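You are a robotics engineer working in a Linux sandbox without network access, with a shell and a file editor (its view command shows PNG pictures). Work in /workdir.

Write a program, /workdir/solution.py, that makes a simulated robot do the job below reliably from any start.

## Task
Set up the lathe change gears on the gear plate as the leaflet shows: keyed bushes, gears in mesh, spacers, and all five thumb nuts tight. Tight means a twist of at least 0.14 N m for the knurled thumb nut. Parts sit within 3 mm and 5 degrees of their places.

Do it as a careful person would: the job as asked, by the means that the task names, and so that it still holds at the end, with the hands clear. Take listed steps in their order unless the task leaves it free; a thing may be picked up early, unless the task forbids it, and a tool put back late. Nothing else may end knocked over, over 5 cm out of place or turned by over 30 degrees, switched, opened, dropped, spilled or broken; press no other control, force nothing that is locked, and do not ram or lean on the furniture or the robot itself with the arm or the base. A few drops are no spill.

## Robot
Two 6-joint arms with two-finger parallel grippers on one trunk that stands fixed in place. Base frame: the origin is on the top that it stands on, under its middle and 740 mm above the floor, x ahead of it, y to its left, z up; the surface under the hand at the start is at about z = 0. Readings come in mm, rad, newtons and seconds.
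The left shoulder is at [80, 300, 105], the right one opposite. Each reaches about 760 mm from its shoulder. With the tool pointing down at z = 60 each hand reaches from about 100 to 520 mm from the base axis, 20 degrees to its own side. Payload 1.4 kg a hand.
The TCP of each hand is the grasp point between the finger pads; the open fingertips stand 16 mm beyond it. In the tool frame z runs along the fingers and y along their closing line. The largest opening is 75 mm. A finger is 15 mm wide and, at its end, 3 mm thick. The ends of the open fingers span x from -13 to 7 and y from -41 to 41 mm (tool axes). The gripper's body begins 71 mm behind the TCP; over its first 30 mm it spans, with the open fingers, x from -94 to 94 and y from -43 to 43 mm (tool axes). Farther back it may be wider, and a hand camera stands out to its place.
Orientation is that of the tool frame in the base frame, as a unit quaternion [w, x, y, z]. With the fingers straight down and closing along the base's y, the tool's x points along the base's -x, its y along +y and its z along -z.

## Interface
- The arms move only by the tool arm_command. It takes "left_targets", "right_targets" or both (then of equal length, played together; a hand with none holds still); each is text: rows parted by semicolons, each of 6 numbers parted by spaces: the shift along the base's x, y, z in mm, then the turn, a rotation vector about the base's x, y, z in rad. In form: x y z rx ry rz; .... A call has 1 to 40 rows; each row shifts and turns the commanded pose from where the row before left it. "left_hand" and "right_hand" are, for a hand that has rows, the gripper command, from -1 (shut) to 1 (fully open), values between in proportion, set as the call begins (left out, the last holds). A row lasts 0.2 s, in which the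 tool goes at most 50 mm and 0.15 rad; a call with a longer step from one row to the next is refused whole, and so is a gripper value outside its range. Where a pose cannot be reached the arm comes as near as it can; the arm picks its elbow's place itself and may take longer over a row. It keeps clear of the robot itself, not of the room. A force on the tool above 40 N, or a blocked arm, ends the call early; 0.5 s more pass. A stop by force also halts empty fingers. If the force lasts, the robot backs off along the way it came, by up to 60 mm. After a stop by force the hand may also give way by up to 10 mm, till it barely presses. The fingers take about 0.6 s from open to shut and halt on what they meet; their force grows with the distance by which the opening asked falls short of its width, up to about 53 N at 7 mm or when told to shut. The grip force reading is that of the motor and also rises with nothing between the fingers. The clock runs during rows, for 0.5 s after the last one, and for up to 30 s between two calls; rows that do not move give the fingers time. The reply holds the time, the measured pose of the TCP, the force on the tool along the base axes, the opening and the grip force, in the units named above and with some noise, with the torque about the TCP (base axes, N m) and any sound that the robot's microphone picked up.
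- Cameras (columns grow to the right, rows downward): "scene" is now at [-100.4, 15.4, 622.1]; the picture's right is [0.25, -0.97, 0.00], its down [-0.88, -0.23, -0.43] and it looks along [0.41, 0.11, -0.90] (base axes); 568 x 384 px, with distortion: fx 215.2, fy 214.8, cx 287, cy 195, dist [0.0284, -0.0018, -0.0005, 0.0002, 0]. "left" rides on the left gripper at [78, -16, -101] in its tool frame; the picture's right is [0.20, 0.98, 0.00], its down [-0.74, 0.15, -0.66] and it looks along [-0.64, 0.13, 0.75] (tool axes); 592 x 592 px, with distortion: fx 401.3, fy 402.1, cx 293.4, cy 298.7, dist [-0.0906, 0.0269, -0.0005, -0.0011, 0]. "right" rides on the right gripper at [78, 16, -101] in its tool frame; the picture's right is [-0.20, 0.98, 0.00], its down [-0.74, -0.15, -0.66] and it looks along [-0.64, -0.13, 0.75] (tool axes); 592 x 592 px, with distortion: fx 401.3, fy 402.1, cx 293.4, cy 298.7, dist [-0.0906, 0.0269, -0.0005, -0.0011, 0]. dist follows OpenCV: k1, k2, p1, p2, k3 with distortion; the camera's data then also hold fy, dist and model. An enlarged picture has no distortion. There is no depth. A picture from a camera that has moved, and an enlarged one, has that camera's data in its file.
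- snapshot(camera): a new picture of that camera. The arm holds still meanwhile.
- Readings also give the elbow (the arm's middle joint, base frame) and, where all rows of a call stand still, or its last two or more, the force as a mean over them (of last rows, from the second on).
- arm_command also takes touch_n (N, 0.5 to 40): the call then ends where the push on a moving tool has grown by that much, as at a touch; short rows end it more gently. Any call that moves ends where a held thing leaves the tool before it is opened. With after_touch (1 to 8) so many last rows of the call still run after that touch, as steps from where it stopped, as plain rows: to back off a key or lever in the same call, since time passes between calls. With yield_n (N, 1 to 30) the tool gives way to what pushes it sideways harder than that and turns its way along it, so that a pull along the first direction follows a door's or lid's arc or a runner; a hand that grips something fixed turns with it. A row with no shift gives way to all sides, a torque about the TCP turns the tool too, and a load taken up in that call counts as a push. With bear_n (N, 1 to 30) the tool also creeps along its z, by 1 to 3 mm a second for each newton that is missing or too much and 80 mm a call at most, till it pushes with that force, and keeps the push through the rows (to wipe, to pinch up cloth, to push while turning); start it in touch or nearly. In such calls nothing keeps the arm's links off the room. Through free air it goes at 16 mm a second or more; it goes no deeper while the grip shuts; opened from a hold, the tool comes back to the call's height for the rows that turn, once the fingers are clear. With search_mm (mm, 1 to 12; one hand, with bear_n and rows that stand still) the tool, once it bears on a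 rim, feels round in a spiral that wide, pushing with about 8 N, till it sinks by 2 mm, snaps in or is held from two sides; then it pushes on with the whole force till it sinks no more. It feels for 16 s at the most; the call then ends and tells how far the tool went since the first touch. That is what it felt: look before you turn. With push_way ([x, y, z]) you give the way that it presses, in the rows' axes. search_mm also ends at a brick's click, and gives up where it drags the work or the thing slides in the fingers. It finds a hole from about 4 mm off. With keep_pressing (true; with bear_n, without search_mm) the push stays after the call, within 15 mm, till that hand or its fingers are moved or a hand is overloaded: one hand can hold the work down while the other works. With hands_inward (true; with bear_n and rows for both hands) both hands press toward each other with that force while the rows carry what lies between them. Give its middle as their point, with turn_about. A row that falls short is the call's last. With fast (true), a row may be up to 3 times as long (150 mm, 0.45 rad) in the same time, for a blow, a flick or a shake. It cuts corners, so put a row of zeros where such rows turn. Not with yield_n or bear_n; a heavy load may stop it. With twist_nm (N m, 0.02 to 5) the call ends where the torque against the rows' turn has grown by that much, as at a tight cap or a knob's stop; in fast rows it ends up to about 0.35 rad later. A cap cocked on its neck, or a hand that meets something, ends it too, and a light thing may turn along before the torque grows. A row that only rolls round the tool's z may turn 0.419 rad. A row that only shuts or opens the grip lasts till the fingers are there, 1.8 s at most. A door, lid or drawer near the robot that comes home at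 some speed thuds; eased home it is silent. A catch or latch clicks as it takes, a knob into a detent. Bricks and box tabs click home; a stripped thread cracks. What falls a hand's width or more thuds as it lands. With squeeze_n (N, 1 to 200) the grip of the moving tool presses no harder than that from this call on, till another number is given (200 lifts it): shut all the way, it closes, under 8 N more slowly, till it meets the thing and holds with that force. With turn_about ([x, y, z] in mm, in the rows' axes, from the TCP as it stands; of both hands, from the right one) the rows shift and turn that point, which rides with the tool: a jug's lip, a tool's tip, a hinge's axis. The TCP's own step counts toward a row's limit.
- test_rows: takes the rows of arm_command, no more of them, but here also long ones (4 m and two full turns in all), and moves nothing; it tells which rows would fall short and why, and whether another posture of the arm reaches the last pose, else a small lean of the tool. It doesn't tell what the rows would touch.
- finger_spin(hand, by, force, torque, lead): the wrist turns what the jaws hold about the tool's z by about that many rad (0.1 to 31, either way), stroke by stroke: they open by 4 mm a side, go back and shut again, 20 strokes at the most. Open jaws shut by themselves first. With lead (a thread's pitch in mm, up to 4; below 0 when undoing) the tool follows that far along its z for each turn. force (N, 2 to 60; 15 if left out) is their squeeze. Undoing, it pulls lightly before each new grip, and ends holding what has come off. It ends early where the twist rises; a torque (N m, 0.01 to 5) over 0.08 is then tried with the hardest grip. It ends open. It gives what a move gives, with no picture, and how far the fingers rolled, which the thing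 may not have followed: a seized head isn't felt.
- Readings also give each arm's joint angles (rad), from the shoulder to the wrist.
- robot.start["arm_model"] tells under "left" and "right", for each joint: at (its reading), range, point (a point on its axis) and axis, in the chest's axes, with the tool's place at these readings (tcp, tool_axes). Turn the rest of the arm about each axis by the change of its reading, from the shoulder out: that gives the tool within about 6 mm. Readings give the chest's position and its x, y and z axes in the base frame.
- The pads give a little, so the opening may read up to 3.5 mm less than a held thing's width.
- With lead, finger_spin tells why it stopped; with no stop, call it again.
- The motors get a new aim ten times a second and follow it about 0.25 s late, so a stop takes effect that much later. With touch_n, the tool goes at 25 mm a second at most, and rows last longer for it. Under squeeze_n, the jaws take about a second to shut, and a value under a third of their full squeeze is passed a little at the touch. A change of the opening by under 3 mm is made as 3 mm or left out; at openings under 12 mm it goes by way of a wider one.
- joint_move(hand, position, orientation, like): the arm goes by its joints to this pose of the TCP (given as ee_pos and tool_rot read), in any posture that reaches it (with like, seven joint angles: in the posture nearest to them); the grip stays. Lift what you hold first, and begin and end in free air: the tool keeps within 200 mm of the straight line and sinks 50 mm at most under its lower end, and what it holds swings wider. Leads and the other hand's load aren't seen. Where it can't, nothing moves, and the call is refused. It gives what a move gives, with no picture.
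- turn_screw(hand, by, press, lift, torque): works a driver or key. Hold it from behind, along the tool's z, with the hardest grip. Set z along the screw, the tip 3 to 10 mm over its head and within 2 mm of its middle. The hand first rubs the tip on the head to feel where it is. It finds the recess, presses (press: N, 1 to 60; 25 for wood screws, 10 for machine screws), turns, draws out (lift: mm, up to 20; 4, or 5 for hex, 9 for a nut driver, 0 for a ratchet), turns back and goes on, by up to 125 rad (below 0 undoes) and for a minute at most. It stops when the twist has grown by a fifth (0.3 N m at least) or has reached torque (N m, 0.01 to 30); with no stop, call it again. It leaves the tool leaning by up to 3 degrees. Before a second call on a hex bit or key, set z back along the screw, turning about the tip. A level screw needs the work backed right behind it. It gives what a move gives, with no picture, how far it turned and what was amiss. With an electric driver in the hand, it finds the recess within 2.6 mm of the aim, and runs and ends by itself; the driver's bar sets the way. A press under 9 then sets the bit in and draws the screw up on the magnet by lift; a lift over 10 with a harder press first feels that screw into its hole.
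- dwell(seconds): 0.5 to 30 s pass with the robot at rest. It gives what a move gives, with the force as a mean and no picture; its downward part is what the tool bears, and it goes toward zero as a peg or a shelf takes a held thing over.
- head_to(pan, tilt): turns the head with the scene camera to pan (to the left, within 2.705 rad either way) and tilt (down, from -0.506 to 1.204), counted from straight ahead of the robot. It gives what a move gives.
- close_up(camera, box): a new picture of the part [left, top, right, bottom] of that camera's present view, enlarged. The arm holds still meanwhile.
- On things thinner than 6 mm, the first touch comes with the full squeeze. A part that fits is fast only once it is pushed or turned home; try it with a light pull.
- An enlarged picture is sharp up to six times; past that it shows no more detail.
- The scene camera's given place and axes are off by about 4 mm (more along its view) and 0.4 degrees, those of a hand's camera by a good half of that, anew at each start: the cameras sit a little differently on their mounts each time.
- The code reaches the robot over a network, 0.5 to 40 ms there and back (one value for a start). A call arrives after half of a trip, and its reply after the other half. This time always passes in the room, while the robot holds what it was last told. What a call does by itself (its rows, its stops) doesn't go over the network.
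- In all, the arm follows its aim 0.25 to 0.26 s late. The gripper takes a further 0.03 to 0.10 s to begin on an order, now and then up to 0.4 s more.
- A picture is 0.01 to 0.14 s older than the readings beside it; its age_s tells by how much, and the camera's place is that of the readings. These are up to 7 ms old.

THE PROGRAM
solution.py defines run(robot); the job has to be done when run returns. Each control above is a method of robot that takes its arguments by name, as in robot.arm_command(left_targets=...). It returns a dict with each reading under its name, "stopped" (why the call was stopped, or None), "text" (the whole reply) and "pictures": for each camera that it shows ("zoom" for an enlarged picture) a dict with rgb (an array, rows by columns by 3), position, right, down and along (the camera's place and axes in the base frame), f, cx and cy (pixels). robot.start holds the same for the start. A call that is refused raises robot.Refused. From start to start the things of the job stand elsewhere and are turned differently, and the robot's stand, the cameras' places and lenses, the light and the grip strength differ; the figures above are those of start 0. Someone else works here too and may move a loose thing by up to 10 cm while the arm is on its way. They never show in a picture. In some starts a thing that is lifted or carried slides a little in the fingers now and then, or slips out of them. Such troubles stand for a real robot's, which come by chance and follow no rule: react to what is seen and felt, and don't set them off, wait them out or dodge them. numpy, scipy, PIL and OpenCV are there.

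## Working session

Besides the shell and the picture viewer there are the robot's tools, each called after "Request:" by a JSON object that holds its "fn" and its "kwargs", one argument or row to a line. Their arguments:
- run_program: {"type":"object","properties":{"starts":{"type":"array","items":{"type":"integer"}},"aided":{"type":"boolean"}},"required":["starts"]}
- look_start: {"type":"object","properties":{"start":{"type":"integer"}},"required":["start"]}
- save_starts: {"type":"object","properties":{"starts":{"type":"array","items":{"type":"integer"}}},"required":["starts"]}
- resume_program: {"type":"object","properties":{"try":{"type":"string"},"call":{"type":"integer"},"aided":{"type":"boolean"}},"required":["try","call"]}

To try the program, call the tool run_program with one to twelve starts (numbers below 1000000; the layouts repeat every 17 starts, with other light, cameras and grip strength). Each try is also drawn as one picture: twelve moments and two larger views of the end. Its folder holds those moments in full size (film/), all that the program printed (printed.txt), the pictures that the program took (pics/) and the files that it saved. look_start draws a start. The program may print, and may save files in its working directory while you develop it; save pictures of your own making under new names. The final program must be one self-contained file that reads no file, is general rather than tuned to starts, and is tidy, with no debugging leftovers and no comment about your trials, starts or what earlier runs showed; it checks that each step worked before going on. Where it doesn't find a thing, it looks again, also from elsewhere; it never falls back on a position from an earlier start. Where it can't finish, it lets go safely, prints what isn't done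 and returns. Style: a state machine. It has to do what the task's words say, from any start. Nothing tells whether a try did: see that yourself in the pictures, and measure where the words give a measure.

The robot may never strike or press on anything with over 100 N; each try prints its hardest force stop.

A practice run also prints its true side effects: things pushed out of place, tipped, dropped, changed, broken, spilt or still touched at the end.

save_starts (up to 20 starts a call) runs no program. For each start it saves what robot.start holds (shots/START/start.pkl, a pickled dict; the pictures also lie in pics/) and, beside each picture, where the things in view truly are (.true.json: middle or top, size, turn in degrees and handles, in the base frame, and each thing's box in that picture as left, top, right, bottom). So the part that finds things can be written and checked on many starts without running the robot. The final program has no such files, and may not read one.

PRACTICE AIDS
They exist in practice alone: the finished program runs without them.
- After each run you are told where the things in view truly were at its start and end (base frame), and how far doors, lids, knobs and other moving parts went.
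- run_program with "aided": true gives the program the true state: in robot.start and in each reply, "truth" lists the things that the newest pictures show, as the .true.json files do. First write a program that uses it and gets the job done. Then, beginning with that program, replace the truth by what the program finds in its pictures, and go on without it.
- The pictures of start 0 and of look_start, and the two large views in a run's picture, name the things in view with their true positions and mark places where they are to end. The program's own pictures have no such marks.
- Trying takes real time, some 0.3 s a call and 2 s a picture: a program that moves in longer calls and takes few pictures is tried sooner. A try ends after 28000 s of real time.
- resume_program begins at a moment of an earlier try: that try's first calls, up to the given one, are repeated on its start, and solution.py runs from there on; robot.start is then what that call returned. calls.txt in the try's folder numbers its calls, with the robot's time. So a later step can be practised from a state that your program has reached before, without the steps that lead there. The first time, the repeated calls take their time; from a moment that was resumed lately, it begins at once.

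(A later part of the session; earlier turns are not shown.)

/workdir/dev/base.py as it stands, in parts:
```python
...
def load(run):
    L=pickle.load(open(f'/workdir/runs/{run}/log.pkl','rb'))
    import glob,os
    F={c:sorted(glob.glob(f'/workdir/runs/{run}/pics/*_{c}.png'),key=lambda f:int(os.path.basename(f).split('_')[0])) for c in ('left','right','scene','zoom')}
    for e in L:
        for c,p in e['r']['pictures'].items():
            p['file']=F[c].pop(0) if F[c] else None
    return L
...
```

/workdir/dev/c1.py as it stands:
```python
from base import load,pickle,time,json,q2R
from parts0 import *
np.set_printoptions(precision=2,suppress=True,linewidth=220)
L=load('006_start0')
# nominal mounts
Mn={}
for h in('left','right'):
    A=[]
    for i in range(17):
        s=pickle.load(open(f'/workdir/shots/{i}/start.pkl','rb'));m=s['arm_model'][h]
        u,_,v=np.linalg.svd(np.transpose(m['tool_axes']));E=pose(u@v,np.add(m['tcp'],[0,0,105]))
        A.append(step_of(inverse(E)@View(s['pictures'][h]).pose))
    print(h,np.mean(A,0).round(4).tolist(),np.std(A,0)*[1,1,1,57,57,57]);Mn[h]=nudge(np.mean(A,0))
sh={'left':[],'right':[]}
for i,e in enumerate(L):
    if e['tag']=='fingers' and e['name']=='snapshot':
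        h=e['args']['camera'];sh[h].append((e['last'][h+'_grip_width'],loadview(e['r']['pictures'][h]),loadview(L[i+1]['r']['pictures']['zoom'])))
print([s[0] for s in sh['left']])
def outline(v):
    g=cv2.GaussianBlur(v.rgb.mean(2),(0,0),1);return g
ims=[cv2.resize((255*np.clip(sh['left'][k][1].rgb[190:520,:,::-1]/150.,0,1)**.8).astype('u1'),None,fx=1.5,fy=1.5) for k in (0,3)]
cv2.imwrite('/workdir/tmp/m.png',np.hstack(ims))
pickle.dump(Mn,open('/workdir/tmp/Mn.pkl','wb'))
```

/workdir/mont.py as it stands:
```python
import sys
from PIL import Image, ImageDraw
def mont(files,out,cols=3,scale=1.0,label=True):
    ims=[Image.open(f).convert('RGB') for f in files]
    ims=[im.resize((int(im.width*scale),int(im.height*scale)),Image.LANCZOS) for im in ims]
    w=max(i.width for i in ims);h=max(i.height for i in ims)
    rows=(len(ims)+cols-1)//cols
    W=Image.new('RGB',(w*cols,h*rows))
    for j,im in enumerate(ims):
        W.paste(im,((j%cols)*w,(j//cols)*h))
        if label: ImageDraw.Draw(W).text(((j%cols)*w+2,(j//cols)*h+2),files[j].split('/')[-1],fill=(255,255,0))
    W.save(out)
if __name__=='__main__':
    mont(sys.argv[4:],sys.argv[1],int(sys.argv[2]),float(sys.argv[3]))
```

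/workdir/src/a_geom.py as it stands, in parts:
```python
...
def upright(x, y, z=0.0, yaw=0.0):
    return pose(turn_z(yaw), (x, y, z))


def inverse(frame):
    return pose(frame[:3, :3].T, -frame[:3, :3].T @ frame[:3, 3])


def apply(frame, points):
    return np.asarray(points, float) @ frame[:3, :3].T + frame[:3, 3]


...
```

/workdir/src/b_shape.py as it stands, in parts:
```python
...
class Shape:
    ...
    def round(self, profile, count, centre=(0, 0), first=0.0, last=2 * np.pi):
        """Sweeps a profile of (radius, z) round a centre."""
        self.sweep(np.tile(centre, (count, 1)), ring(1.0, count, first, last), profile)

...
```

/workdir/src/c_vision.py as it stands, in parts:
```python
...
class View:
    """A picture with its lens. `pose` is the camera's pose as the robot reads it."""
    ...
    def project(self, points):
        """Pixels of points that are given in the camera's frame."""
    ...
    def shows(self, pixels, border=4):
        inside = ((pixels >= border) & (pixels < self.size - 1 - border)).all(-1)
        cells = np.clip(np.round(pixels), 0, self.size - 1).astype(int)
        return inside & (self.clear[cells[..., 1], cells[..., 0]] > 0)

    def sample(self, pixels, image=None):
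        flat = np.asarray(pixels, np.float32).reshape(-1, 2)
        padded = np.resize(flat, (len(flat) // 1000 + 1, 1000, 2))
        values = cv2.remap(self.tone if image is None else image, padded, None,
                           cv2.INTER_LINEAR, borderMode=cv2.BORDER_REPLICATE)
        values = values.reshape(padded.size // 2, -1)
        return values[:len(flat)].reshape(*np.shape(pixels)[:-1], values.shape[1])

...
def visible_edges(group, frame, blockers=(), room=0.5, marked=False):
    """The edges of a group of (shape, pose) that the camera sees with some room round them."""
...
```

Request:
{"fn": "resume_program", "kwargs": {
  "try": "011_start0",
  "call": 182,
  "aided": true
}}

```text
start 0: the program ran to its end; ended at 615 s after 141 calls; force stops 0; side effects: none; picture: runs/013_start0/film.png
truly, at the start (base frame, mm): keyed bush middle [294.0, -270.0, 14.0], turned -38.0 degrees; change gear middle [128.0, 513.0, 6.0], turned 17.0 degrees; gear spacer middle [378.0, -91.0, 6.0], turned 87.0 degrees; keyed bush middle [387.0, -207.0, 14.0], turned -148.0 degrees; change gear middle [441.0, 376.0, 6.0], turned 164.0 degrees; gear spacer middle [294.0, -90.0, 6.0], turned -117.0 degrees; keyed bush middle [444.0, 37.0, 14.0], turned -105.0 degrees; change gear middle [439.0, 157.0, 6.0], turned -119.0 degrees; change gear middle [256.0, 390.0, 6.0], turned -91.0 degrees; keyed bush middle [347.0, -283.0, 14.0], turned 150.0 degrees; change gear middle [321.0, 595.0, 6.0], turned -90.0 degrees; change gear middle [543.0, 391.0, 6.0], turned 28.0 degrees; keyed bush middle [460.0, -267.0, 14.0], turned 157.0 degrees; change gear middle [443.0, 542.0, 6.0], turned -8.0 degrees; gear spacer middle [412.0, -157.0, 6.0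], turned 19.0 degrees; knurled thumb nut middle [139.0, -70.0, 8.0], turned -176.0 degrees
truly, at the end (base frame, mm): keyed bush middle [294.0, -270.0, 14.0], turned -38.0 degrees; change gear middle [128.0, 513.0, 6.0], turned 17.0 degrees; gear spacer middle [378.0, -91.0, 6.0], turned 87.0 degrees; keyed bush middle [387.0, -207.0, 14.0], turned -148.0 degrees; change gear middle [441.0, 376.0, 6.0], turned 164.0 degrees; gear spacer middle [294.0, -90.0, 6.0], turned -117.0 degrees; keyed bush middle [293.0, 164.0, 36.0], turned -179.0 degrees; change gear middle [293.0, 163.0, 32.0], turned -179.0 degrees; change gear middle [256.0, 390.0, 6.0], turned -91.0 degrees; keyed bush middle [347.0, -283.0, 14.0], turned 150.0 degrees; change gear middle [543.0, 391.0, 6.0], turned 28.0 degrees; keyed bush middle [460.0, -267.0, 14.0], turned 157.0 degrees; change gear middle [443.0, 542.0, 6.0], turned -8.0 degrees; gear spacer middle [412.0, -157.0, 6.0], turned 19.0 degrees; knurled thumb nut middle [139.0, -70.0, 8.0], turned -176.0 degrees; knurled thumb nut middle [326.0, -177.0, 8.0], turned -53.0 degrees
```

```bash
cd /workdir; grep -v '  plate\|  find' runs/013_start0/log.txt | cut -c1-200 | sed 's/  */ /g'
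```

```text
[6 370s] nut [-3.73 0.33 50.45 0.87 1.01 -7.38] in tool [-0.86 -1.2 20.62]
[7 371s] grip 22.4 52.6 [ 0.55 -0.07 0.26 -0.07 -0.08 0.03]
[8 372s] cw 1.574 [ 0.23 -0.23 0.2 -0.11 -0.13 1.4 ] 0.05 22.4
[9 373s] cw 1.532 [ 0.21 -0.3 0.05 -0.42 -0.44 1.86] 0.04 22.4
[10 373s] cw 1.478 [ 0. -0.36 0.1 -0.44 -0.32 1.59] 0.07 22.4
[11 374s] cw 1.428 [-0. -0.33 0.36 -0.41 -0.3 1.64] 0.08 22.4
[12 375s] cw 1.373 [-0.01 -0.3 0.41 -0.44 -0.18 1.33] 0.11 22.4
[13 376s] cw 1.327 [ 0.48 -0.07 0.37 -0.61 -0.25 1.58] 0.07 22.4
[14 376s] cw 1.282 [ 0.08 -0.45 0.34 -0.58 -0.23 1.82] 0.06 22.4
[15 377s] cw 1.230 [ 0.28 -0.02 0.4 -0.59 -0.1 1.71] 0.08 22.4
[16 378s] cw 1.181 [ 0.08 -0.4 0.37 -0.7 -0.01 1.78] 0.09 22.4
[17 378s] cw 1.126 [ 0.29 -0.28 0.33 -0.71 -0.24 1.5 ] 0.1 22.4
[18 379s] cw 1.076 [ 0.09 -0.46 0.4 -0.71 -0.1 1.5 ] 0.07 22.4
[19 380s] cw 1.028 [ 0.1 -0.34 0.38 -0.85 0.12 1.64] 0.08 22.4
[20 381s] cw 0.983 [ 0.21 -0.43 0.35 -0.73 -0.19 1.89] 0.1 22.4
[21 381s] cw 0.929 [ 0.23 -0.42 0.43 -0.82 -0.19 1.7 ] 0.07 22.4
[22 382s] cw 0.883 [ 0.04 -0.41 0.41 -0.7 -0.03 1.89] 0.06 22.4
[23 383s] cw 0.828 [ 0.16 -0.3 0.39 -0.88 -0.16 1.61] 0.1 22.4
[24 384s] cw 0.783 [ 0.07 -0.39 0.37 -0.85 -0.13 1.91] 0.09 22.4
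[25 384s] cw 0.727 [ 0.09 -0.29 0.46 -0.95 -0. 1.55] 0.05 22.4
[26 385s] cw 0.682 [ 0.11 -0.29 0.45 -0.8 0.03 1.88] 0.07 22.4
[27 386s] cw 0.626 [ 0.04 -0.29 0.44 -0.88 -0.07 1.53] 0.09 22.4
[28 387s] cw 0.576 [ 0.26 -0.29 0.43 -0.85 -0.27 1.52] 0.09 22.4
[29 387s] cw 0.530 [ 0.08 -0.39 0.33 -0.82 -0.13 1.75] 0.09 22.4
[30 388s] cw 0.478 [-0.09 -0.4 0.32 -0.8 -0.11 1.64] 0.1 22.1
[31 389s] cw 0.428 [ 0.04 -0.41 0.22 -0.88 -0.08 1.63] 0.07 22.1
[32 390s] cw 0.380 [-0.03 -0.42 0.32 -0.98 -0.16 1.75] 0.04 22.1
[33 390s] cw 0.328 [-0. -0.34 0.33 -0.95 -0.14 1.62] 0.07 22.1
[34 391s] cw 0.278 [ 0.03 -0.45 0.33 -0.94 -0.22 1.6 ] 0.11 22.1
[35 392s] cw 0.229 [-0.04 -0.27 0.34 -0.92 -0.2 1.7 ] 0.05 22.1
[36 392s] cw 0.177 [ 0.39 -0.09 0.35 -0.97 0.07 1.55] 0.08 22.1
[37 393s] cw 0.128 [ 0.02 -0.31 0.36 -0.96 -0.02 1.62] 0.07 22.1
[38 394s] cw 0.077 [ 0.06 -0.44 0.38 -1.05 0.03 1.57] 0.1 22.1
[39 395s] cw 0.021 [ 0.09 -0.37 0.29 -1.05 -0.05 1.24] 0.09 22.1
[40 395s] cw -0.022 [ 0.12 -0.3 0.31 -1.02 -0.03 1.63] 0.05 22.1
[41 396s] cw -0.072 [ 0.06 -0.33 0.33 -0.96 0.11 1.62] 0.13 22.1
[42 397s] cw -0.120 [ 0.29 -0.26 0.35 -1.14 0.2 1.74] 0.11 22.1
[43 398s] cw -0.171 [ 0.13 -0.4 0.38 -1. 0.19 1.7 ] 0.07 22.1
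[44 398s] cw -0.228 [ 0.36 -0.63 0.4 -0.91 0.06 1.26] 0.09 22.1
[45 399s] cw -0.276 [ 0.39 -0.57 0.43 -0.79 0.29 1.4 ] 0.09 22.1
[46 400s] cw -0.322 [ 0.43 -0.61 0.46 -0.75 0.31 1.65] 0.1 22.1
[47 401s] cw -0.373 [ 0.36 -0.56 0.49 -0.72 0.58 1.59] 0.1 22.1
[48 401s] cw -0.424 [ 0.5 -0.6 0.52 -0.58 0.55 1.53] 0.07 22.1
[49 402s] cw -0.475 [ 0.53 -0.55 0.45 -0.43 0.76 1.47] 0.07 22.1
[50 403s] cw -0.518 [ 0.56 -0.79 0.49 -0.57 0.88 1.83] 0.1 22.1
[51 404s] cw -0.574 [ 0.69 -0.74 0.53 -0.49 0.73 1.51] 0.03 22.1
[52 404s] cw -0.619 [ 0.62 -0.79 0.47 -0.32 0.93 1.79] 0.11 22.1
[53 405s] cw -0.671 [ 0.85 -0.34 0.61 -0.3 1.09 1.67] 0.09 22.1
[54 406s] cw -0.720 [ 0.88 -0.5 0.65 -0.24 1.1 1.73] 0.09 21.9
[55 406s] cw -0.772 [ 0.81 -0.35 0.59 -0.28 1.16 1.64] 0.07 21.9
[56 407s] cw -0.814 [ 0.74 -0.61 0.64 -0.29 1.08 2.05] 0.08 21.9
[57 408s] cw -0.867 [ 0.77 -0.66 0.68 -0.15 1. 1.89] 0.14 21.9
[58 409s] cw -0.910 [ 0.89 -0.72 0.63 -0.16 0.91 2.32] 0.16 21.9
[59 409s] cw -0.961 [ 0.92 -0.47 0.58 -0.53 1.14 2.27] 0.17 21.9
[60 410s] cw -1.005 [ 0.94 -0.53 0.53 -0.38 1.07 2.62] 0.18 21.9
[61 411s] cw -1.056 [ 0.76 -0.79 0.68 -0.41 1.15 2.57] 0.19 21.9
[62 412s] cw -1.108 [ 0.79 -1.25 0.53 -0.35 1.15 2.43] 0.15 21.6
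[63 412s] cw -1.153 [ 0.81 -1.6 0.48 -0.56 0.77 2.7 ] 0.22 21.3
[64 413s] cw -1.207 [ 0.73 -1.96 0.64 -0.67 0.79 2.48] 0.28 21.1
[65 414s] cw -1.247 [ 0.64 -1.92 0.49 -0.53 0.87 3.07] 0.25 21.1
[66 415s] cw -1.298 [ 0.76 -1.58 0.45 -0.54 0.96 3. ] 0.33 21.1
[67 416s] cw -1.342 [ 0.68 -1.93 0.5 -0.45 1.13 3.34] 0.3 21.1
[69 416s] nut [-3.03 -0.1 49.43 -0.35 -1.41 -5. ] in tool [ 0.66 0.2 20.71]
[70 416s] ccw -1.336 [ 0.66 -1.88 0.45 -0.64 1.06 0.8 ] -0.05 21.1
[71 417s] ccw -1.321 [ 0.34 -1.82 0.39 -0.58 0.88 -1.17] -0.22 21.1
[72 418s] ccw -1.281 [ 0.53 -0.66 0.34 -0.64 0.87 -1.74] -0.31 21.1
[73 419s] ccw -1.237 [ 0.71 -0.8 0.28 -0.64 0.45 -2.09] -0.28 21.1
[74 419s] ccw -1.183 [ 0.59 -0.75 0.23 -0.44 0.52 -1.87] -0.28 21.1
[75 420s] ccw -1.132 [ 0.76 -0.69 0.28 -0.48 0.35 -1.81] -0.24 21.1
[76 421s] ccw -1.074 [ 0.64 -0.63 0.33 -0.43 0.43 -1.35] -0.24 21.1
[77 422s] ccw -1.020 [ 1.12 -1.07 0.58 -0.38 0.34 -1.14] -0.2 21.1
[79 422s] nut [-3.06 0.19 49.68 0.55 -1.5 1.07] in tool [ 0.56 0.23 20.79]
[87 431s] calls -1.013 [ 0.72 0.63 0.43 -0.02 0.64 0.16] -0.01 40.2
[93 437s] calls -1.012 [ 2.02 -0.27 0.23 -0.09 0.39 0.24] -0.03 40.2
[99 444s] calls -1.007 [2.02 1.03 0.73 0.07 0.56 0.48] -0.01 40.2
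[105 450s] calls -1.010 [1.52 1.43 0.63 0.14 0.64 0.32] 0.05 40.2
[111 456s] calls -1.012 [ 2.02 0.63 0.93 -0.1 0.55 0.24] 0.0 40.2
[117 463s] calls -1.012 [1.72 0.83 0.13 0.14 0.64 0.24] -0.02 40.2
[123 469s] calls -1.012 [ 2.02 1.23 0.33 -0.02 0.64 0.24] 0.0 40.2
[129 476s] calls -1.007 [ 2.12 1.03 0.53 -0.01 0.48 0.49] 0.01 40.2
[131 499s] time -1.010 [2.52 1.53 0.53 0.14 0.64 0.32] -0.01 40.2
[133 522s] time -1.012 [2.52 1.53 0.53 0.06 0.56 0.24] 0.02 40.2
[135 545s] time -1.010 [ 2.32 1.23 0.63 -0.02 0.64 0.32] -0.02 40.2
[137 569s] time -1.010 [ 2.82 1.53 0.53 -0.01 0.48 0.32] 0.04 40.2
[139 592s] time -1.010 [3.32 1.23 0.73 0.14 0.64 0.32] 0.01 40.2
[141 615s] time -1.007 [ 2.82 1.83 0.83 -0.02 0.8 0.49] 0.03 40.2
```

```bash
cd /workdir && python mont.py tmp/m.png 3 1.0 $(for i in 1 2 3 4 7 9 10 13 16; do echo shots/$i/pics/000_scene.png; done); python - <<'EOF'
import json,pickle,numpy as np
for i in range(17):
    s=pickle.load(open(f'/workdir/shots/{i}/start.pkl','rb'))
    L=None;names=set()
    for c in ('scene','left','right'):
        t=json.load(open(f'/workdir/shots/{i}/pics/000_{c}.true.json'))
        t=t if isinstance(t,list) else t.get('things',t)
        for o in t:
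            names.add(o['name'])
            if 'leaflet' in o['name']: L=o
    print(i,s['left_ee_pos'],s['right_ee_pos'],s['head pan, tilt'],{k:v for k,v in (L or {}).items() if k not in('name','box')},[n for n in names if n not in('keyed bush','change gear','gear spacer','knurled thumb nut','gear train leaflet')])
print(s['arm_model']['left']['range'])
EOF
```

```text
0 [395.7, 295.0, 109.0] [398.5, -295.5, 118.8] [0.253, 1.131] {} []
1 [397.1, 295.1, 113.0] [397.3, -295.3, 119.2] [0.243, 1.033] {} []
2 [398.1, 295.5, 112.2] [396.8, -295.7, 118.9] [-0.031, 1.127] {} []
3 [395.9, 298.5, 113.3] [398.0, -295.3, 119.1] [-0.126, 1.138] {} []
4 [392.7, 295.3, 116.7] [398.7, -300.6, 122.2] [0.14, 1.096] {} []
5 [397.3, 295.1, 113.3] [395.3, -295.6, 120.1] [0.314, 1.075] {} []
6 [391.9, 295.2, 113.5] [397.5, -294.9, 119.2] [0.164, 1.072] {} []
7 [397.6, 295.6, 117.5] [395.3, -296.2, 124.4] [-0.014, 1.176] {} []
8 [395.6, 295.3, 112.7] [397.1, -295.8, 119.2] [0.225, 0.927] {} []
9 [397.9, 295.2, 117.5] [379.1, -406.0, 123.4] [0.291, 1.107] {} []
10 [395.9, 295.3, 113.1] [200.8, -624.5, 116.3] [-0.04, 1.005] {} []
11 [396.5, 295.3, 116.7] [396.2, -295.8, 123.2] [0.26, 0.983] {} []
12 [398.4, 294.7, 109.4] [399.1, -295.3, 119.3] [0.176, 1.016] {} []
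13 [394.3, 295.7, 122.4] [397.2, -298.0, 125.0] [0.169, 1.1] {} []
14 [396.3, 295.2, 112.9] [396.7, -295.9, 119.4] [0.286, 1.03] {} []
15 [396.7, 294.4, 112.5] [395.8, -295.3, 119.7] [0.086, 1.107] {} []
16 [398.2, 295.1, 121.1] [395.9, -300.8, 120.7] [0.335, 1.08] {} []
[[-2.58309, 3.01942], [-1.53589, 2.05949], [0.0, 0.0], [0.03491, 3.05433], [-1.53589, 1.53589], [0.03491, 3.10669], [-2.05949, 2.05949]]
```

View /workdir/tmp/m.png

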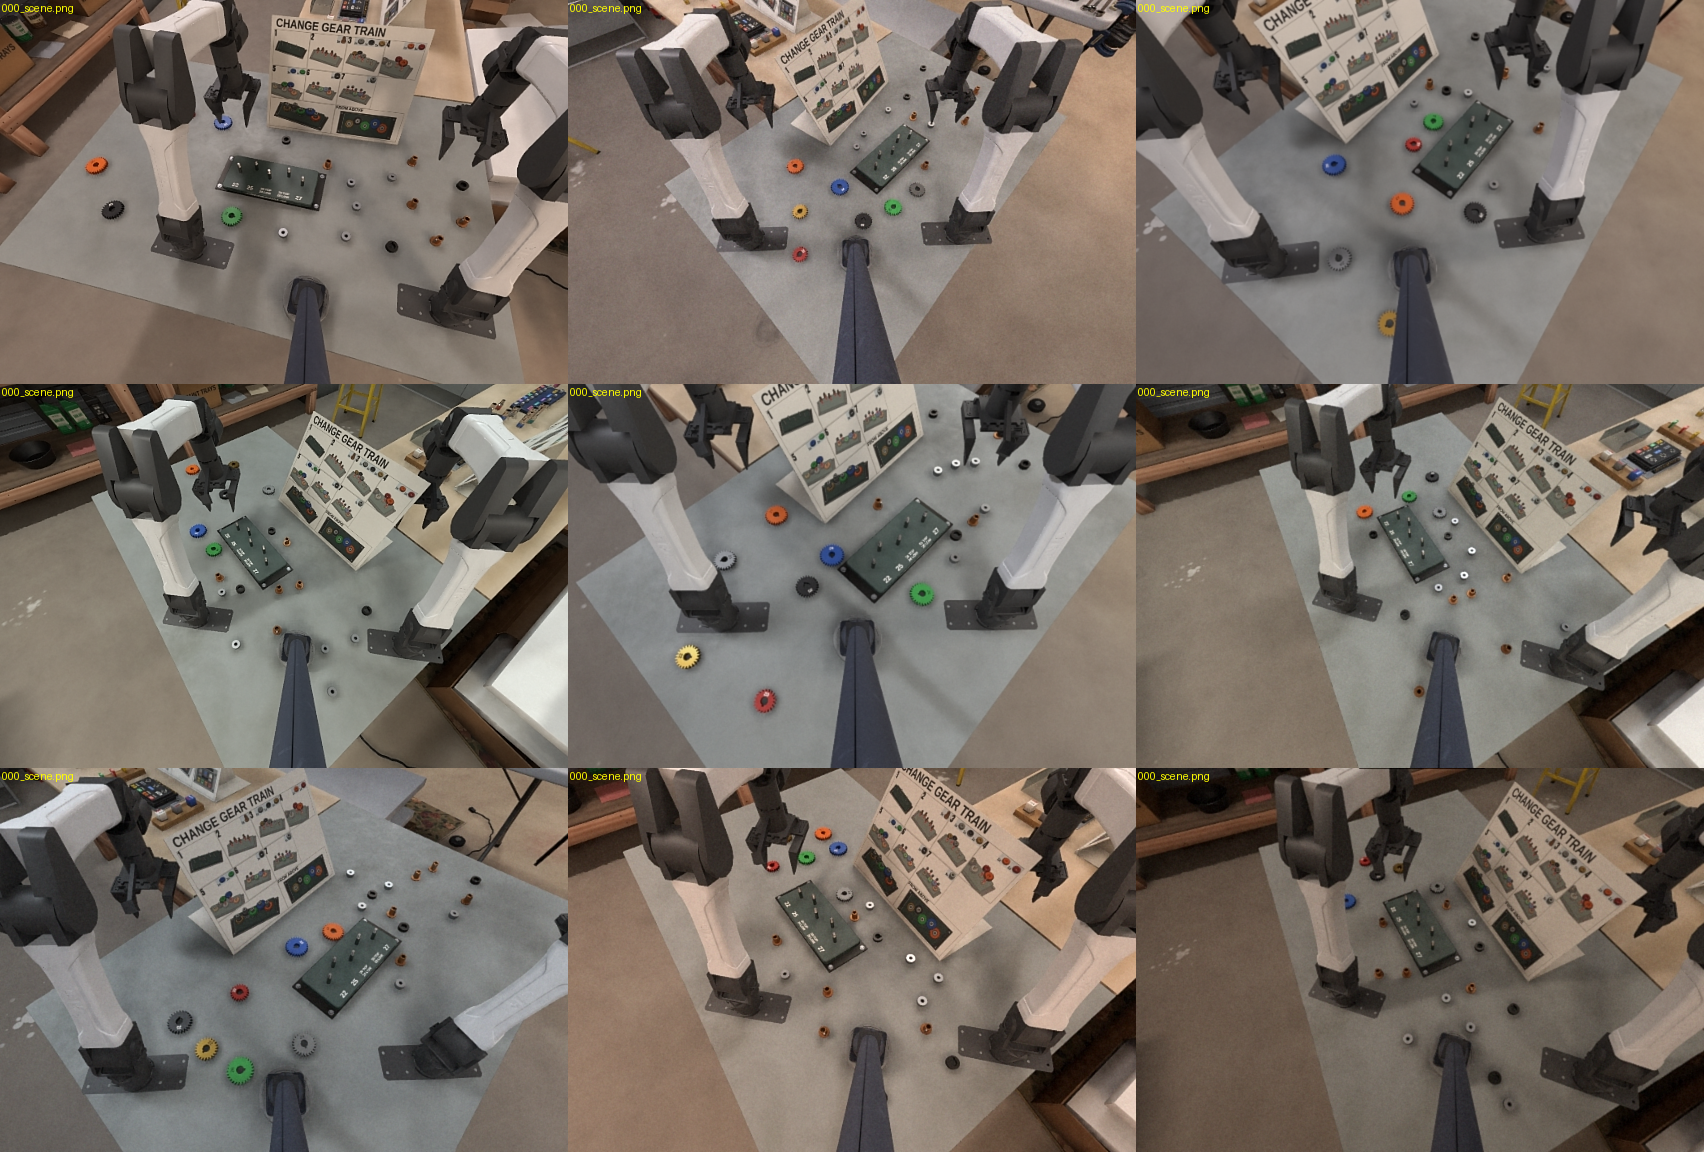

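```bash
cd /workdir && ls runs/002_start0/pics runs/003_start0/pics runs/004_start0/pics | grep -v json | tr '\n' ' '; cat dev/bundle.py; sed -n 1,200p dev/c2.py; cat dev/parts0.py | head -30
```

```text
runs/002_start0/pics: 000_left.png 000_right.png 000_scene.png  runs/003_start0/pics: 000_left.png 000_right.png 000_scene.png 001_zoom.png 002_zoom.png 003_zoom.png 004_zoom.png 005_zoom.png 006_zoom.png 007_zoom.png 008_zoom.png 009_zoom.png  runs/004_start0/pics: 000_left.png 000_right.png 000_scene.png 001_zoom.png 002_zoom.png 003_zoom.png 004_zoom.png 005_zoom.png 007_left.png 009_left.png 012_right.png 013_scene.png 014_zoom.png from shapes0 import *
def bundle(build,D,free,shots,reaches,verbose=True,blockers=()):
    """shots: list of [views, frame]"""
    D=dict(D)
    for reach in reaches:
        S=build(D);Sd=[build({**D,k:D[k]+.01},False) for k in free]
        m=len(free);H=np.eye(m)*1.;b=np.zeros(m);keep=[];rs=[]
        for sh in shots:
            views,F=sh[:2];eye=inverse(F)[:3,3]
            P,W,room=S.edges(eye);vis=(room>1.2*reach)&~S.hides(P,eye)&(norm(np.cross(W,unit(P-eye)),axis=1)>.2)
            dP=np.stack([(s.edges(eye)[0]-P)/.01 for s in Sd],-1)
            A=np.zeros((6+m,6+m));g=np.zeros(6+m)
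            for v in views:
                C=apply(F,P);u,n=v.trace(C,W@F[:3,:3].T);ok=vis&v.shows(u)&(C[:,2]>20)
                if ok.sum()<4: continue
                u,n,C=u[ok],n[ok],C[ok];scale=v.focal[0]/np.median(C[:,2]);span=max(2.5,reach*scale)
                pl,st=v.steps_near(u,n,span)
                odds=st*np.exp(-.5*(pl/(.45*span))**2);tot=odds.sum(1)+1e-9;miss=(odds*pl).sum(1)/tot
                w=tot/(tot+.25)/(.36+(.08*scale)**2)
                sl=np.stack([((v.project(C+.01*a)-u)*n).sum(1)/.01 for a in F[:3,:3].T],1)
                J=np.c_[sl,np.cross(P[ok],sl),np.einsum('ni,nik->nk',sl,dP[ok])]
                A+=J.T@(J*w[:,None]);g+=J.T@(w*miss);rs+=list(abs(miss[tot>.1])/scale)
            Ai=np.linalg.inv(A[:6,:6]+np.diag([.1]*3+[1e3]*3));B=A[:6,6:]
            H+=A[6:,6:]-B.T@Ai@B;b+=g[6:]-B.T@Ai@g[:6];keep.append((Ai,B,g[:6]))
        d=np.linalg.solve(H,b)
        for k,x in zip(free,d):D[k]+=1.2*x
        for sh,(Ai,B,g) in zip(shots,keep): sh[1]=sh[1]@nudge(1.2*Ai@(g-B@d))
    sd=np.sqrt(np.diag(np.linalg.inv(H)))
    if verbose: print('med res %.3f'%np.median(rs),' '.join('%s=%.2f(%.2f)'%(k,D[k],s) for k,s in zip(free,sd)))
    return D
exec(open('c1.py').read().split('def outline')[0])
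from scipy.optimize import least_squares
v=sh['left'][0][1]
def tri(obs):
    f=lambda X:np.ravel([v.project(apply(inverse(Mn['left']),[X[0],s*(g/2+X[1]),X[2]]))-(np.array(u)/1.5+[0,190]) for s,g,u in obs])
    r=least_squares(f,[0,0,0.]);return r.x,np.abs(r.fun).max()
print('tipf',tri([(-1,75,(266,47)),(1,75,(597,103)),(-1,30,(366,64)),(1,30,(507,88))]))
print('tipb',tri([(-1,75,(271,84)),(1,75,(577,138)),(1,30,(491,123))]))
print('kink',tri([(-1,75,(205,116)),(1,75,(651,185)),(-1,30,(324,134)),(1,30,(548,170))]))
print('otop',tri([(1,75,(783,348)),(-1,30,(155,303)),(1,30,(655,323))]),tri([(1,75,(783,348)),(1,30,(655,323))]))
print('itop',tri([(-1,75,(112,348)),(-1,30,(291,372))]))
# joint fit with all start pictures
sets=[(h,[(g,x) for g,a,b in sh[h] for x in (a,b)]) for h in sh]
for i in range(1,17):
    s=pickle.load(open(f'/workdir/shots/{i}/start.pkl','rb'))
    sets+=[(h,[(s[h+'_grip_width'],View(s['pictures'][h]))]) for h in sh]
# vertices: tip back, back mid, back far, tip front inner, tip front outer, kink, outer far, front far
V=np.array([(-3.5,0,15.5),(-13,0,0),(-36,1.5,-35),(3.5,0,15.5),(3.5,2,15.5),(7,5,-2),(14,19,-38),(14,1.5,-38)],float)
SEG=[(0,1,8),(1,2,14),(0,3,3),(4,5,12),(5,6,16),(3,4,2)]
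def samples(V,g,h):
    P=[];W=[]
    for s in(-1,1):
        for a,b,n in SEG:
            if a<2 and s*Mn[h][1,3]>g/2-8: continue
            t=(np.arange(n)[:,None]+1)/(n+1);p=V[a]+t*(V[b]-V[a]);P.append((p+[0,g/2,0])*[1,s,1]);W.append(np.tile(unit(V[b]-V[a])*[1,s,1],(n,1)))
    return np.vstack(P),np.vstack(W)
Fs=[inverse(Mn[h]) for h,_ in sets]
for it,reach in enumerate([4]*4+[3]*5+[2]*5+[1]*8+[.6]*8):
    m=V.size;H=np.eye(m)*(1e6 if it<2 else 1);b=np.zeros(m);keep=[];rs=[]
    for (h,vs),F in zip(sets,Fs):
        A=np.zeros((6+m,6+m));G=np.zeros(6+m)
        for g,v in vs:
            P,W=samples(V,g,h);dP=np.stack([samples(V+e.reshape(V.shape),g,h)[0]-P for e in np.eye(m)],-1)
            C=apply(F,P);u,n=v.trace(C,W@F[:3,:3].T);ok=v.shows(u);u,n,C=u[ok],n[ok],C[ok];scale=v.focal[0]/np.median(C[:,2]);span=max(2.5,reach*scale)
            pl,st=v.steps_near(u,n,span);odds=st*np.exp(-.5*(pl/(.45*span))**2);tot=odds.sum(1)+1e-9;miss=(odds*pl).sum(1)/tot;w=tot/(tot+.25)/(.36+(.08*scale)**2)
            sl=np.stack([((v.project(C+.01*a)-u)*n).sum(1)/.01 for a in F[:3,:3].T],1)
            J=np.c_[sl,np.cross(P[ok],sl),np.einsum('ni,nik->nk',sl,dP[ok])];A+=J.T@(J*w[:,None]);G+=J.T@(w*miss);rs+=list(abs(miss)/scale)
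        S=np.diag(np.array([2,2,2,.004,.004,.004])**-2.);G[:6]-=S@step_of(Mn[h]@F)
        Ai=np.linalg.inv(A[:6,:6]+S);B=A[:6,6:];H+=A[6:,6:]-B.T@Ai@B;b+=G[6:]-B.T@Ai@G[:6];keep.append((Ai,B,G[:6]))
    d=np.linalg.solve(H,b);V+=d.reshape(V.shape);Fs=[F@nudge(Ai@(g-B@d)) for F,(Ai,B,g) in zip(Fs,keep)]
print(np.percentile(rs,[50,90]));print(V.round(2).tolist())
X=np.array([step_of(Mn[h]@F)/[1,1,1,DEG,DEG,DEG] for (h,_),F in zip(sets,Fs)]);print(X[:2],X[::2].mean(0),X[1::2].mean(0),X.std(0),abs(X).max(0))
from shapes0 import *
def keyed_bore(s,g,wall):
    a=np.arcsin(g.kw/g.ri);x=g.ri*np.cos(a)
    s.round([(wall,0),(g.ri,0),(g.ri,g.h),(wall,g.h)],40,first=a+.08,last=2*np.pi-a-.08)
    c=[(x,-g.kw),(g.kd,-g.kw),(g.kd,g.kw),(x,g.kw)]
    for p,q,n in zip(c,c[1:],(4,6,4)): s.straight(p,q,[(0,0),(0,g.h),(3,g.h)],n,True)
    s.fill(ring(g.ri,48),-1);s.fill(c,-1)
DS=dict(ro=13.75,ri=8.2,h=11,kw=2.4,kd=10.6)
def spacer(D,fill=True):
    g=type('o',(),D);s=Shape((15,15),.1 if fill else 10)
    s.round([(g.ri,0),(g.ro,0),(g.ro,g.h),(g.ri,g.h)],60);s.cone((g.ro,0),(g.ro,g.h),5)
    s.fill(ring(g.ro,64),g.h);keyed_bore(s,g,g.ro)
    return s.finish()
DG=dict(ri=8.2,h=11,kw=2.4,kd=10.6,root=-2.5,tip=2,w0=1.5,w1=1.6,w2=1.35,w3=.95,w4=.5,ph=0,z0=0,ht=11)
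def gear(D,fill=True):
    g=type('o',(),D);N=g.N;s=Shape((N+3,N+3),.1 if fill else 10)
    fl=np.array([(N+g.root,g.w0),(N-1,g.w1),(N,g.w2),(N+1,g.w3),(N+g.tip,g.w4)])
    tooth=np.vstack([fl*(1,-1),fl[::-1]])
    O=np.vstack([tooth@turn_z((k+g.ph/6.283)*2*np.pi/N)[:2,:2].T for k in range(N)]);n=len(O)
    for i in range(n):
        s.straight(O[i],O[(i+1)%n],[(-2,g.z0),(0,g.z0),(0,g.ht),(-2,g.ht)][(0 if 1<i%10<7 else 1):],1)
        if i%10 in(4,5): s.post(O[i-1]+(O[i-1]-O[i])*(i%10==4),O[i],O[i+1]+(O[i+1]-O[i])*(i%10==5),0,g.h,2)
    s.fill(O,g.h);keyed_bore(s,g,N-3)
    return s.finish()
DB=dict(rf=12.9,hf=3,cf=.4,ro=8,h=27,co=1,coz=1,ri=5,ci=.8,ciz=.8,kw=2,kd=10.2,kh=24,cb=.3)
def bush(D,fill=True):
    g=type('o',(),D);s=Shape((14,14),.1 if fill else 10)
    s.round([(g.rf-g.cb,0),(g.rf,g.cb),(g.rf,g.hf-g.cf),(g.rf-g.cf,g.hf),(g.ro,g.hf)],60)
    s.round([(g.ro,g.hf),(g.ro,g.h-g.coz),(g.ro-g.co,g.h),(g.ri+g.ci,g.h),(g.ri,g.h-g.ciz),(g.ri,0)],40)
    s.cone((g.ro,g.hf),(g.ro,g.h-1),12)
```

```bash
cd /workdir && python mont.py tmp/m.png 3 0.8 runs/003_start0/pics/00[1-9]_zoom.png; python -c "
from PIL import Image
import glob
print([Image.open(f).size for f in sorted(glob.glob('/workdir/runs/003_start0/pics/*zoom.png'))])"; sed -n 18,40p dev/shapes0.py; cat runs/003_start0/pics/001_zoom.json; grep close_up runs/003_start0/solution.py
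```

```text
[(568, 383), (568, 383), (568, 383), (568, 383), (568, 383), (568, 383), (568, 383), (568, 383), (568, 383)]
    for k in range(4):
        if D.get('base',1): s.round([(20,g.wz),(g.wr,g.wz),(0,g.wz)],14,c[k]*(g.wx,g.wy)+(0,D.get('oy',0))); s.fill(ring(4.6,12)+c[k]*(g.wx,g.wy),10)
    for i in range(5):
        cen=(D[f'x{i}'],D[f'y{i}'])
        s.round([(0,g.sz),(g.r0,g.sz),(g.r0,g.h0),(g.r2,g.h2),(0,g.h2)],16,cen)
        s.cone((g.r0,g.sz),(g.r0,g.h0),8,cen);s.cone((g.r1,g.h0+2),(g.r2,g.h2),6,cen)
        s.fill(ring(g.r0,24)+cen,g.h0);s.fill(ring(g.r2+.2,24)+cen,g.h2)
    return s.finish()
def loadview(p):
    p=dict(p);p['rgb']=cv2.imread(p['file'])[:,:,::-1];return View(p)
def draw(view,group,frame,blockers=(),k=2,col=(0,0,255),im=None):
    if im is None: im=cv2.resize((255*(view.rgb[:,:,::-1]/255.)**.7).astype('u1'),None,fx=k,fy=k,interpolation=cv2.INTER_CUBIC)
    P,W,M=visible_edges(group,frame,blockers)
    u=view.project(apply(frame,P))
    for a in u[view.shows(u)]:
        cv2.circle(im,tuple(np.round(((a+.5)*k-.5)*16).astype(int)),14,col,-1,cv2.LINE_AA,4)
    return im
{"position": [-100.4, 15.4, 622.1], "right": [0.2501, -0.9682, 0.0], "down": [-0.8758, -0.2263, -0.4264], "along": [0.4128, 0.1066, -0.9045], "f": 650.8, "cx": 155.9, "cy": 577.3, "age_s": 0.024}        r=robot.close_up(camera='scene',box=box)
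```

View /workdir/tmp/m.png

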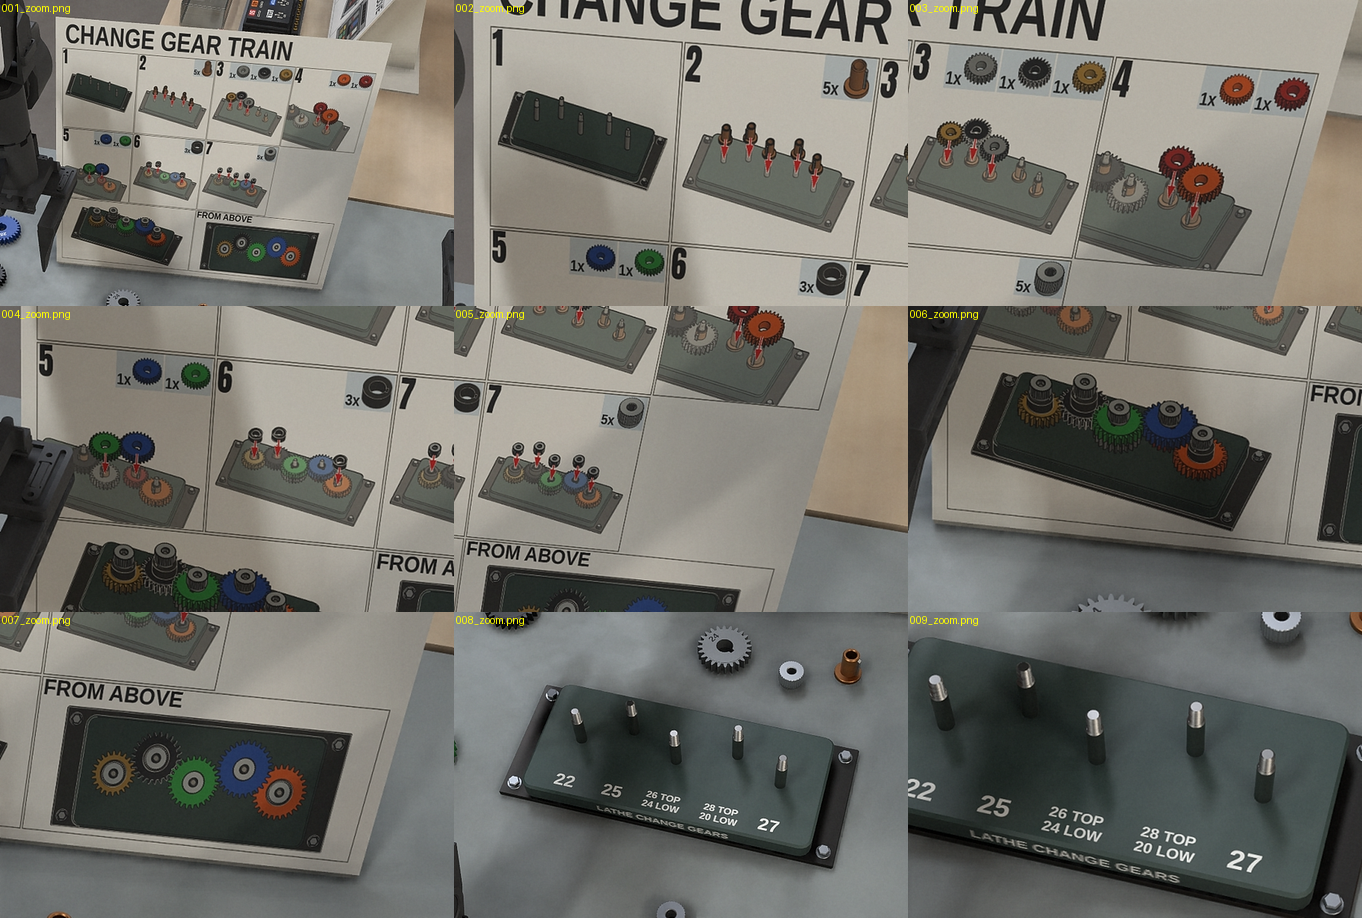

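```bash
cd /workdir && cat > dev/util.py <<'EOF'
import sys,json,pickle,glob,os,time
sys.path[:0]=['/workdir/src','/workdir/dev']
from c_vision import *
np.set_printoptions(precision=2,suppress=True,linewidth=200)
I=np.eye(4)
def deg(x): return np.r_[x[:3],x[3:]/DEG]
def pic(f):
    p=json.load(open(f[:-4]+'.json'));p['rgb']=cv2.imread(f)[:,:,::-1];return p
def vw(f): return View(pic(f))
def start(i): return pickle.load(open(f'/workdir/shots/{i}/start.pkl','rb'))
def canvas(view,k=2): return cv2.resize((255*(view.rgb[:,:,::-1]/255.)**.7).astype('u1'),None,fx=k,fy=k,interpolation=cv2.INTER_CUBIC)
def dots(im,u,k=2,col=(0,0,255),r=14):
    for a in u: cv2.circle(im,tuple(np.round(((a+.5)*k-.5)*16).astype(int)),r,col,-1,cv2.LINE_AA,4)
    return im
def draw(view,group,frame,blockers=(),k=2,col=(0,0,255),im=None):
    if im is None: im=canvas(view,k)
    P,W,M=visible_edges(group,frame,blockers);u=view.project(apply(frame,P))
    return dots(im,u[view.shows(u)],k,col)
def sheet(ims,cols,f='/workdir/tmp/m.png'):
    h=max(i.shape[0] for i in ims);w=max(i.shape[1] for i in ims)
    W=np.zeros((h*((len(ims)+cols-1)//cols),w*cols,3),'u1')
    for j,i in enumerate(ims): W[j//cols*h:j//cols*h+i.shape[0],j%cols*w:j%cols*w+i.shape[1]]=i
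    cv2.imwrite(f,W)
EOF
cat > dev/l1.py <<'EOF'
from util import *
from scipy.optimize import least_squares
v=vw('/workdir/runs/003_start0/pics/001_zoom.png')
U=np.array([(55,17),(391,44),(321,289),(57,261)])/.8
def pts(p,uv):
    x,y,yaw,w,s,lean=p;uv=np.asarray(uv,float)
    return apply(upright(x,y,1,yaw),np.c_[uv[:,0],uv[:,1]*np.sin(lean),uv[:,1]*np.cos(lean)])
r=least_squares(lambda p:(v.project(apply(inverse(v.pose),pts(p,[(-p[3]/2,p[4]),(p[3]/2,p[4]),(p[3]/2,0),(-p[3]/2,0)])))-U).ravel(),[540,80,-1.4,400,280,.3])
print(r.x,r.x[[2,5]]/DEG,r.fun,pts(r.x,[(0,r.x[4])]))
g=np.stack(np.meshgrid(np.arange(-200,200,.5),np.arange(300,-10,-.5)),-1)
im=v.sample(v.project(apply(inverse(v.pose),pts(r.x,g.reshape(-1,2)))).reshape(g.shape),v.rgb)[:,:,::-1].copy()
cv2.imwrite('/workdir/tmp/m.png',im)
EOF
cd dev && python l1.py
```

```text
[524.98  74.75  -1.46 420.15 300.28   0.51] [-83.64  29.4 ] [ 0.3   0.56  0.32 -0.46 -0.37  0.04 -0.42 -0.14] [[671.49  91.08 262.61]]
```

View /workdir/tmp/m.png

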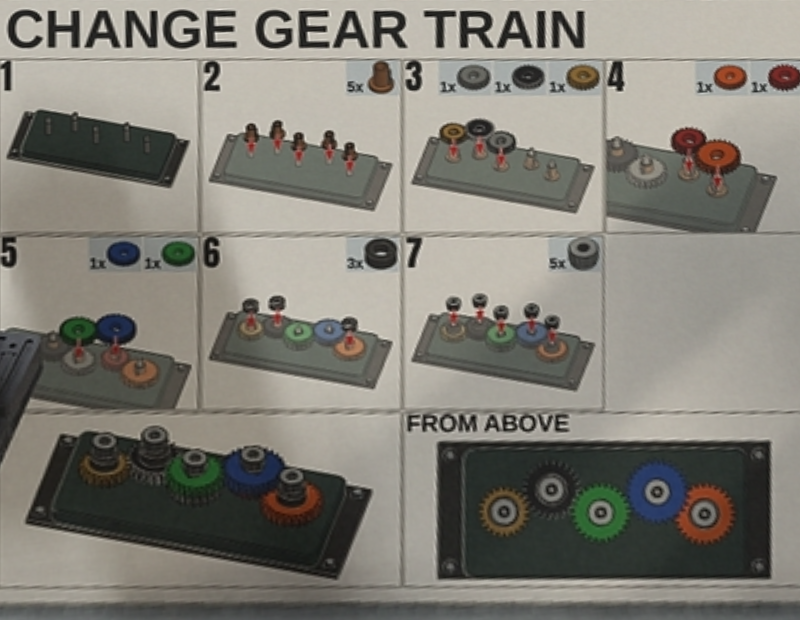

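```bash
cd /workdir && sed -n 30,60p dev/parts0.py; sed -n 1,17p dev/shapes0.py; ls runs/009_start0/pics | grep png | tr '\n' ' '; python mont.py tmp/m.png 4 0.75 $(ls runs/009_start0/pics/*zoom.png | sed -n '2,5p;7,8p;15,16p')
```

```text
    s.cone((g.ro,g.hf),(g.ro,g.h-1),12)
    c=[(g.ro-.2,-g.kw),(g.kd,-g.kw),(g.kd,g.kw),(g.ro-.2,g.kw)]
    for p,q,n in zip(c,c[1:],(4,6,4)): s.straight(p,q,[(0,g.hf),(0,g.kh),(-2,g.kh)],n,True)
    for i in (1,2): s.post(*c[i-1:i+2],g.hf,g.kh,6,True)
    s.fill(ring(g.rf-.3,64),g.hf);s.fill(c,g.kh);s.fill(ring(g.ro,48),g.h-g.coz);s.fill(ring(g.ro-g.co,48),g.h);s.fill(ring(g.ri+g.ci,48),g.h-g.ciz);s.fill(ring(g.ri,48),-1)
    return s.finish()
DN=dict(ro=11.75,h=15,ri=4.2,rc=5,hc=14.3,rt=11.4,ho=14.5,z0=.3)
def nut(D,fill=True):
    g=type('o',(),D);s=Shape((13,13),.1 if fill else 10)
    s.round([(g.ri,g.z0),(g.ro,g.z0),(g.ro,g.ho),(g.rt,g.h),(g.rc,g.h)],64)
    s.round([(g.rt,g.h),(g.rc,g.h),(g.ri,g.hc),(g.ri,0)],32);s.cone((g.ro,0),(g.ro,g.h),6)
    s.fill(ring(g.rt,64),g.h);s.fill(ring(g.rc,48),g.hc);s.fill(ring(g.ri,48),-1)
    return s.finish()
def rect(v,F,z,half,n=440):
    y,x=np.mgrid[half:-half:n*1j,-half:half:n*1j];a=v.sample(v.project(apply(F,np.stack([x,y,x*0+z],-1))),v.rgb)[:,:,::-1]/255.
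    return (255*np.clip(a/np.percentile(a,99),0,1)**.6).astype('u1')
DN2=dict(ro=12,dr=.55,h=15,ri=4.2,rc=4.8,hc=14.3,ct=.4,ho=14.6,z0=.4,N=32)
def nut2(D,fill=True):
    g=type('o',(),D);s=Shape((13,13),.1 if fill else 10)
    O=ring(1,2*g.N)*np.tile([g.ro,g.ro-g.dr],g.N)[:,None]
    for p,q in zip(O,np.roll(O,-1,0)): s.straight(p,q,[(-3,g.z0),(0,g.z0),(0,g.ho),(-g.ct,g.h),(-6,g.h)],1)
    s.round([(11,g.h),(g.rc,g.h),(g.ri,g.hc),(g.ri,0)],32);s.cone((g.ro-.03,0),(g.ro-.03,g.h),6)
    s.fill(O,g.ho);s.fill(O*.97,g.h);s.fill(ring(g.rc,48),g.hc);s.fill(ring(g.ri,48),-1)
    return s.finish()
import sys; sys.path.insert(0,'/workdir/src')
from c_vision import *
D=dict(bx=150,by=60,bz=4,sx=128,sy=58,sz=20,sr=10,ch=1.5,cw=1.5,s0=4,
 x0=-90.5,y0=1.4,x1=-47.9,y1=21.3,x2=-3.4,y2=.6,x3=47.3,y3=19,x4=89.8,y4=-1,r0=4.75,h0=47.5,r1=4,r2=3.1,h2=59.5,wx=139,wy=50,wr=6.2,wz=5)
def plate(D,fill=True):
    g=type('o',(),D)
    s=Shape((152,64),.25 if fill else 50)
    c=np.array([(-1,-1),(1,-1),(1,1),(-1,1),(-1,-1)])
    base=c*(g.bx,g.by)+(0,D.get('oy',0));cen=c*(g.sx-g.sr,g.sy-g.sr)
    pr=[(0,g.s0),(g.sr,g.s0),(g.sr,g.sz-g.ch),(g.sr-g.cw,g.sz),(0,g.sz)]
    if not D.get('base',1): pr=[pr[1]]+pr[1:]
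    for k in range(4):
        if D.get('base',1): s.straight(base[k],base[k+1],[(-9,0),(0,0),(0,g.bz),(-(2,9)[k%2],g.bz)],(50,22)[k%2])
        s.straight(cen[k],cen[k+1],pr,(44,20)[k%2])
        s.round(pr,6,cen[k],(k+2)*np.pi/2,(k+3)*np.pi/2)
    s.fill(base,g.bz)
    for r,z in pr[2:4]: s.fill(np.vstack([ring(r,8,(k+2)*np.pi/2,(k+3)*np.pi/2)+cen[k] for k in range(4)]),z)
000_left.png 000_right.png 000_scene.png 001_left.png 002_zoom.png 004_left.png 007_left.png 009_left.png 013_zoom.png 017_zoom.png 022_zoom.png 029_left.png 030_zoom.png 037_left.png 038_zoom.png 051_left.png 052_zoom.png 058_left.png 059_zoom.png 063_zoom.png 069_zoom.png 074_zoom.png 078_left.png 079_zoom.png 084_left.png 085_zoom.png 100_left.png 101_zoom.png 107_left.png 108_zoom.png 112_zoom.png 114_zoom.png 119_zoom.png 122_left.png 123_zoom.png 127_left.png 128_zoom.png 137_left.png 138_zoom.png 
```

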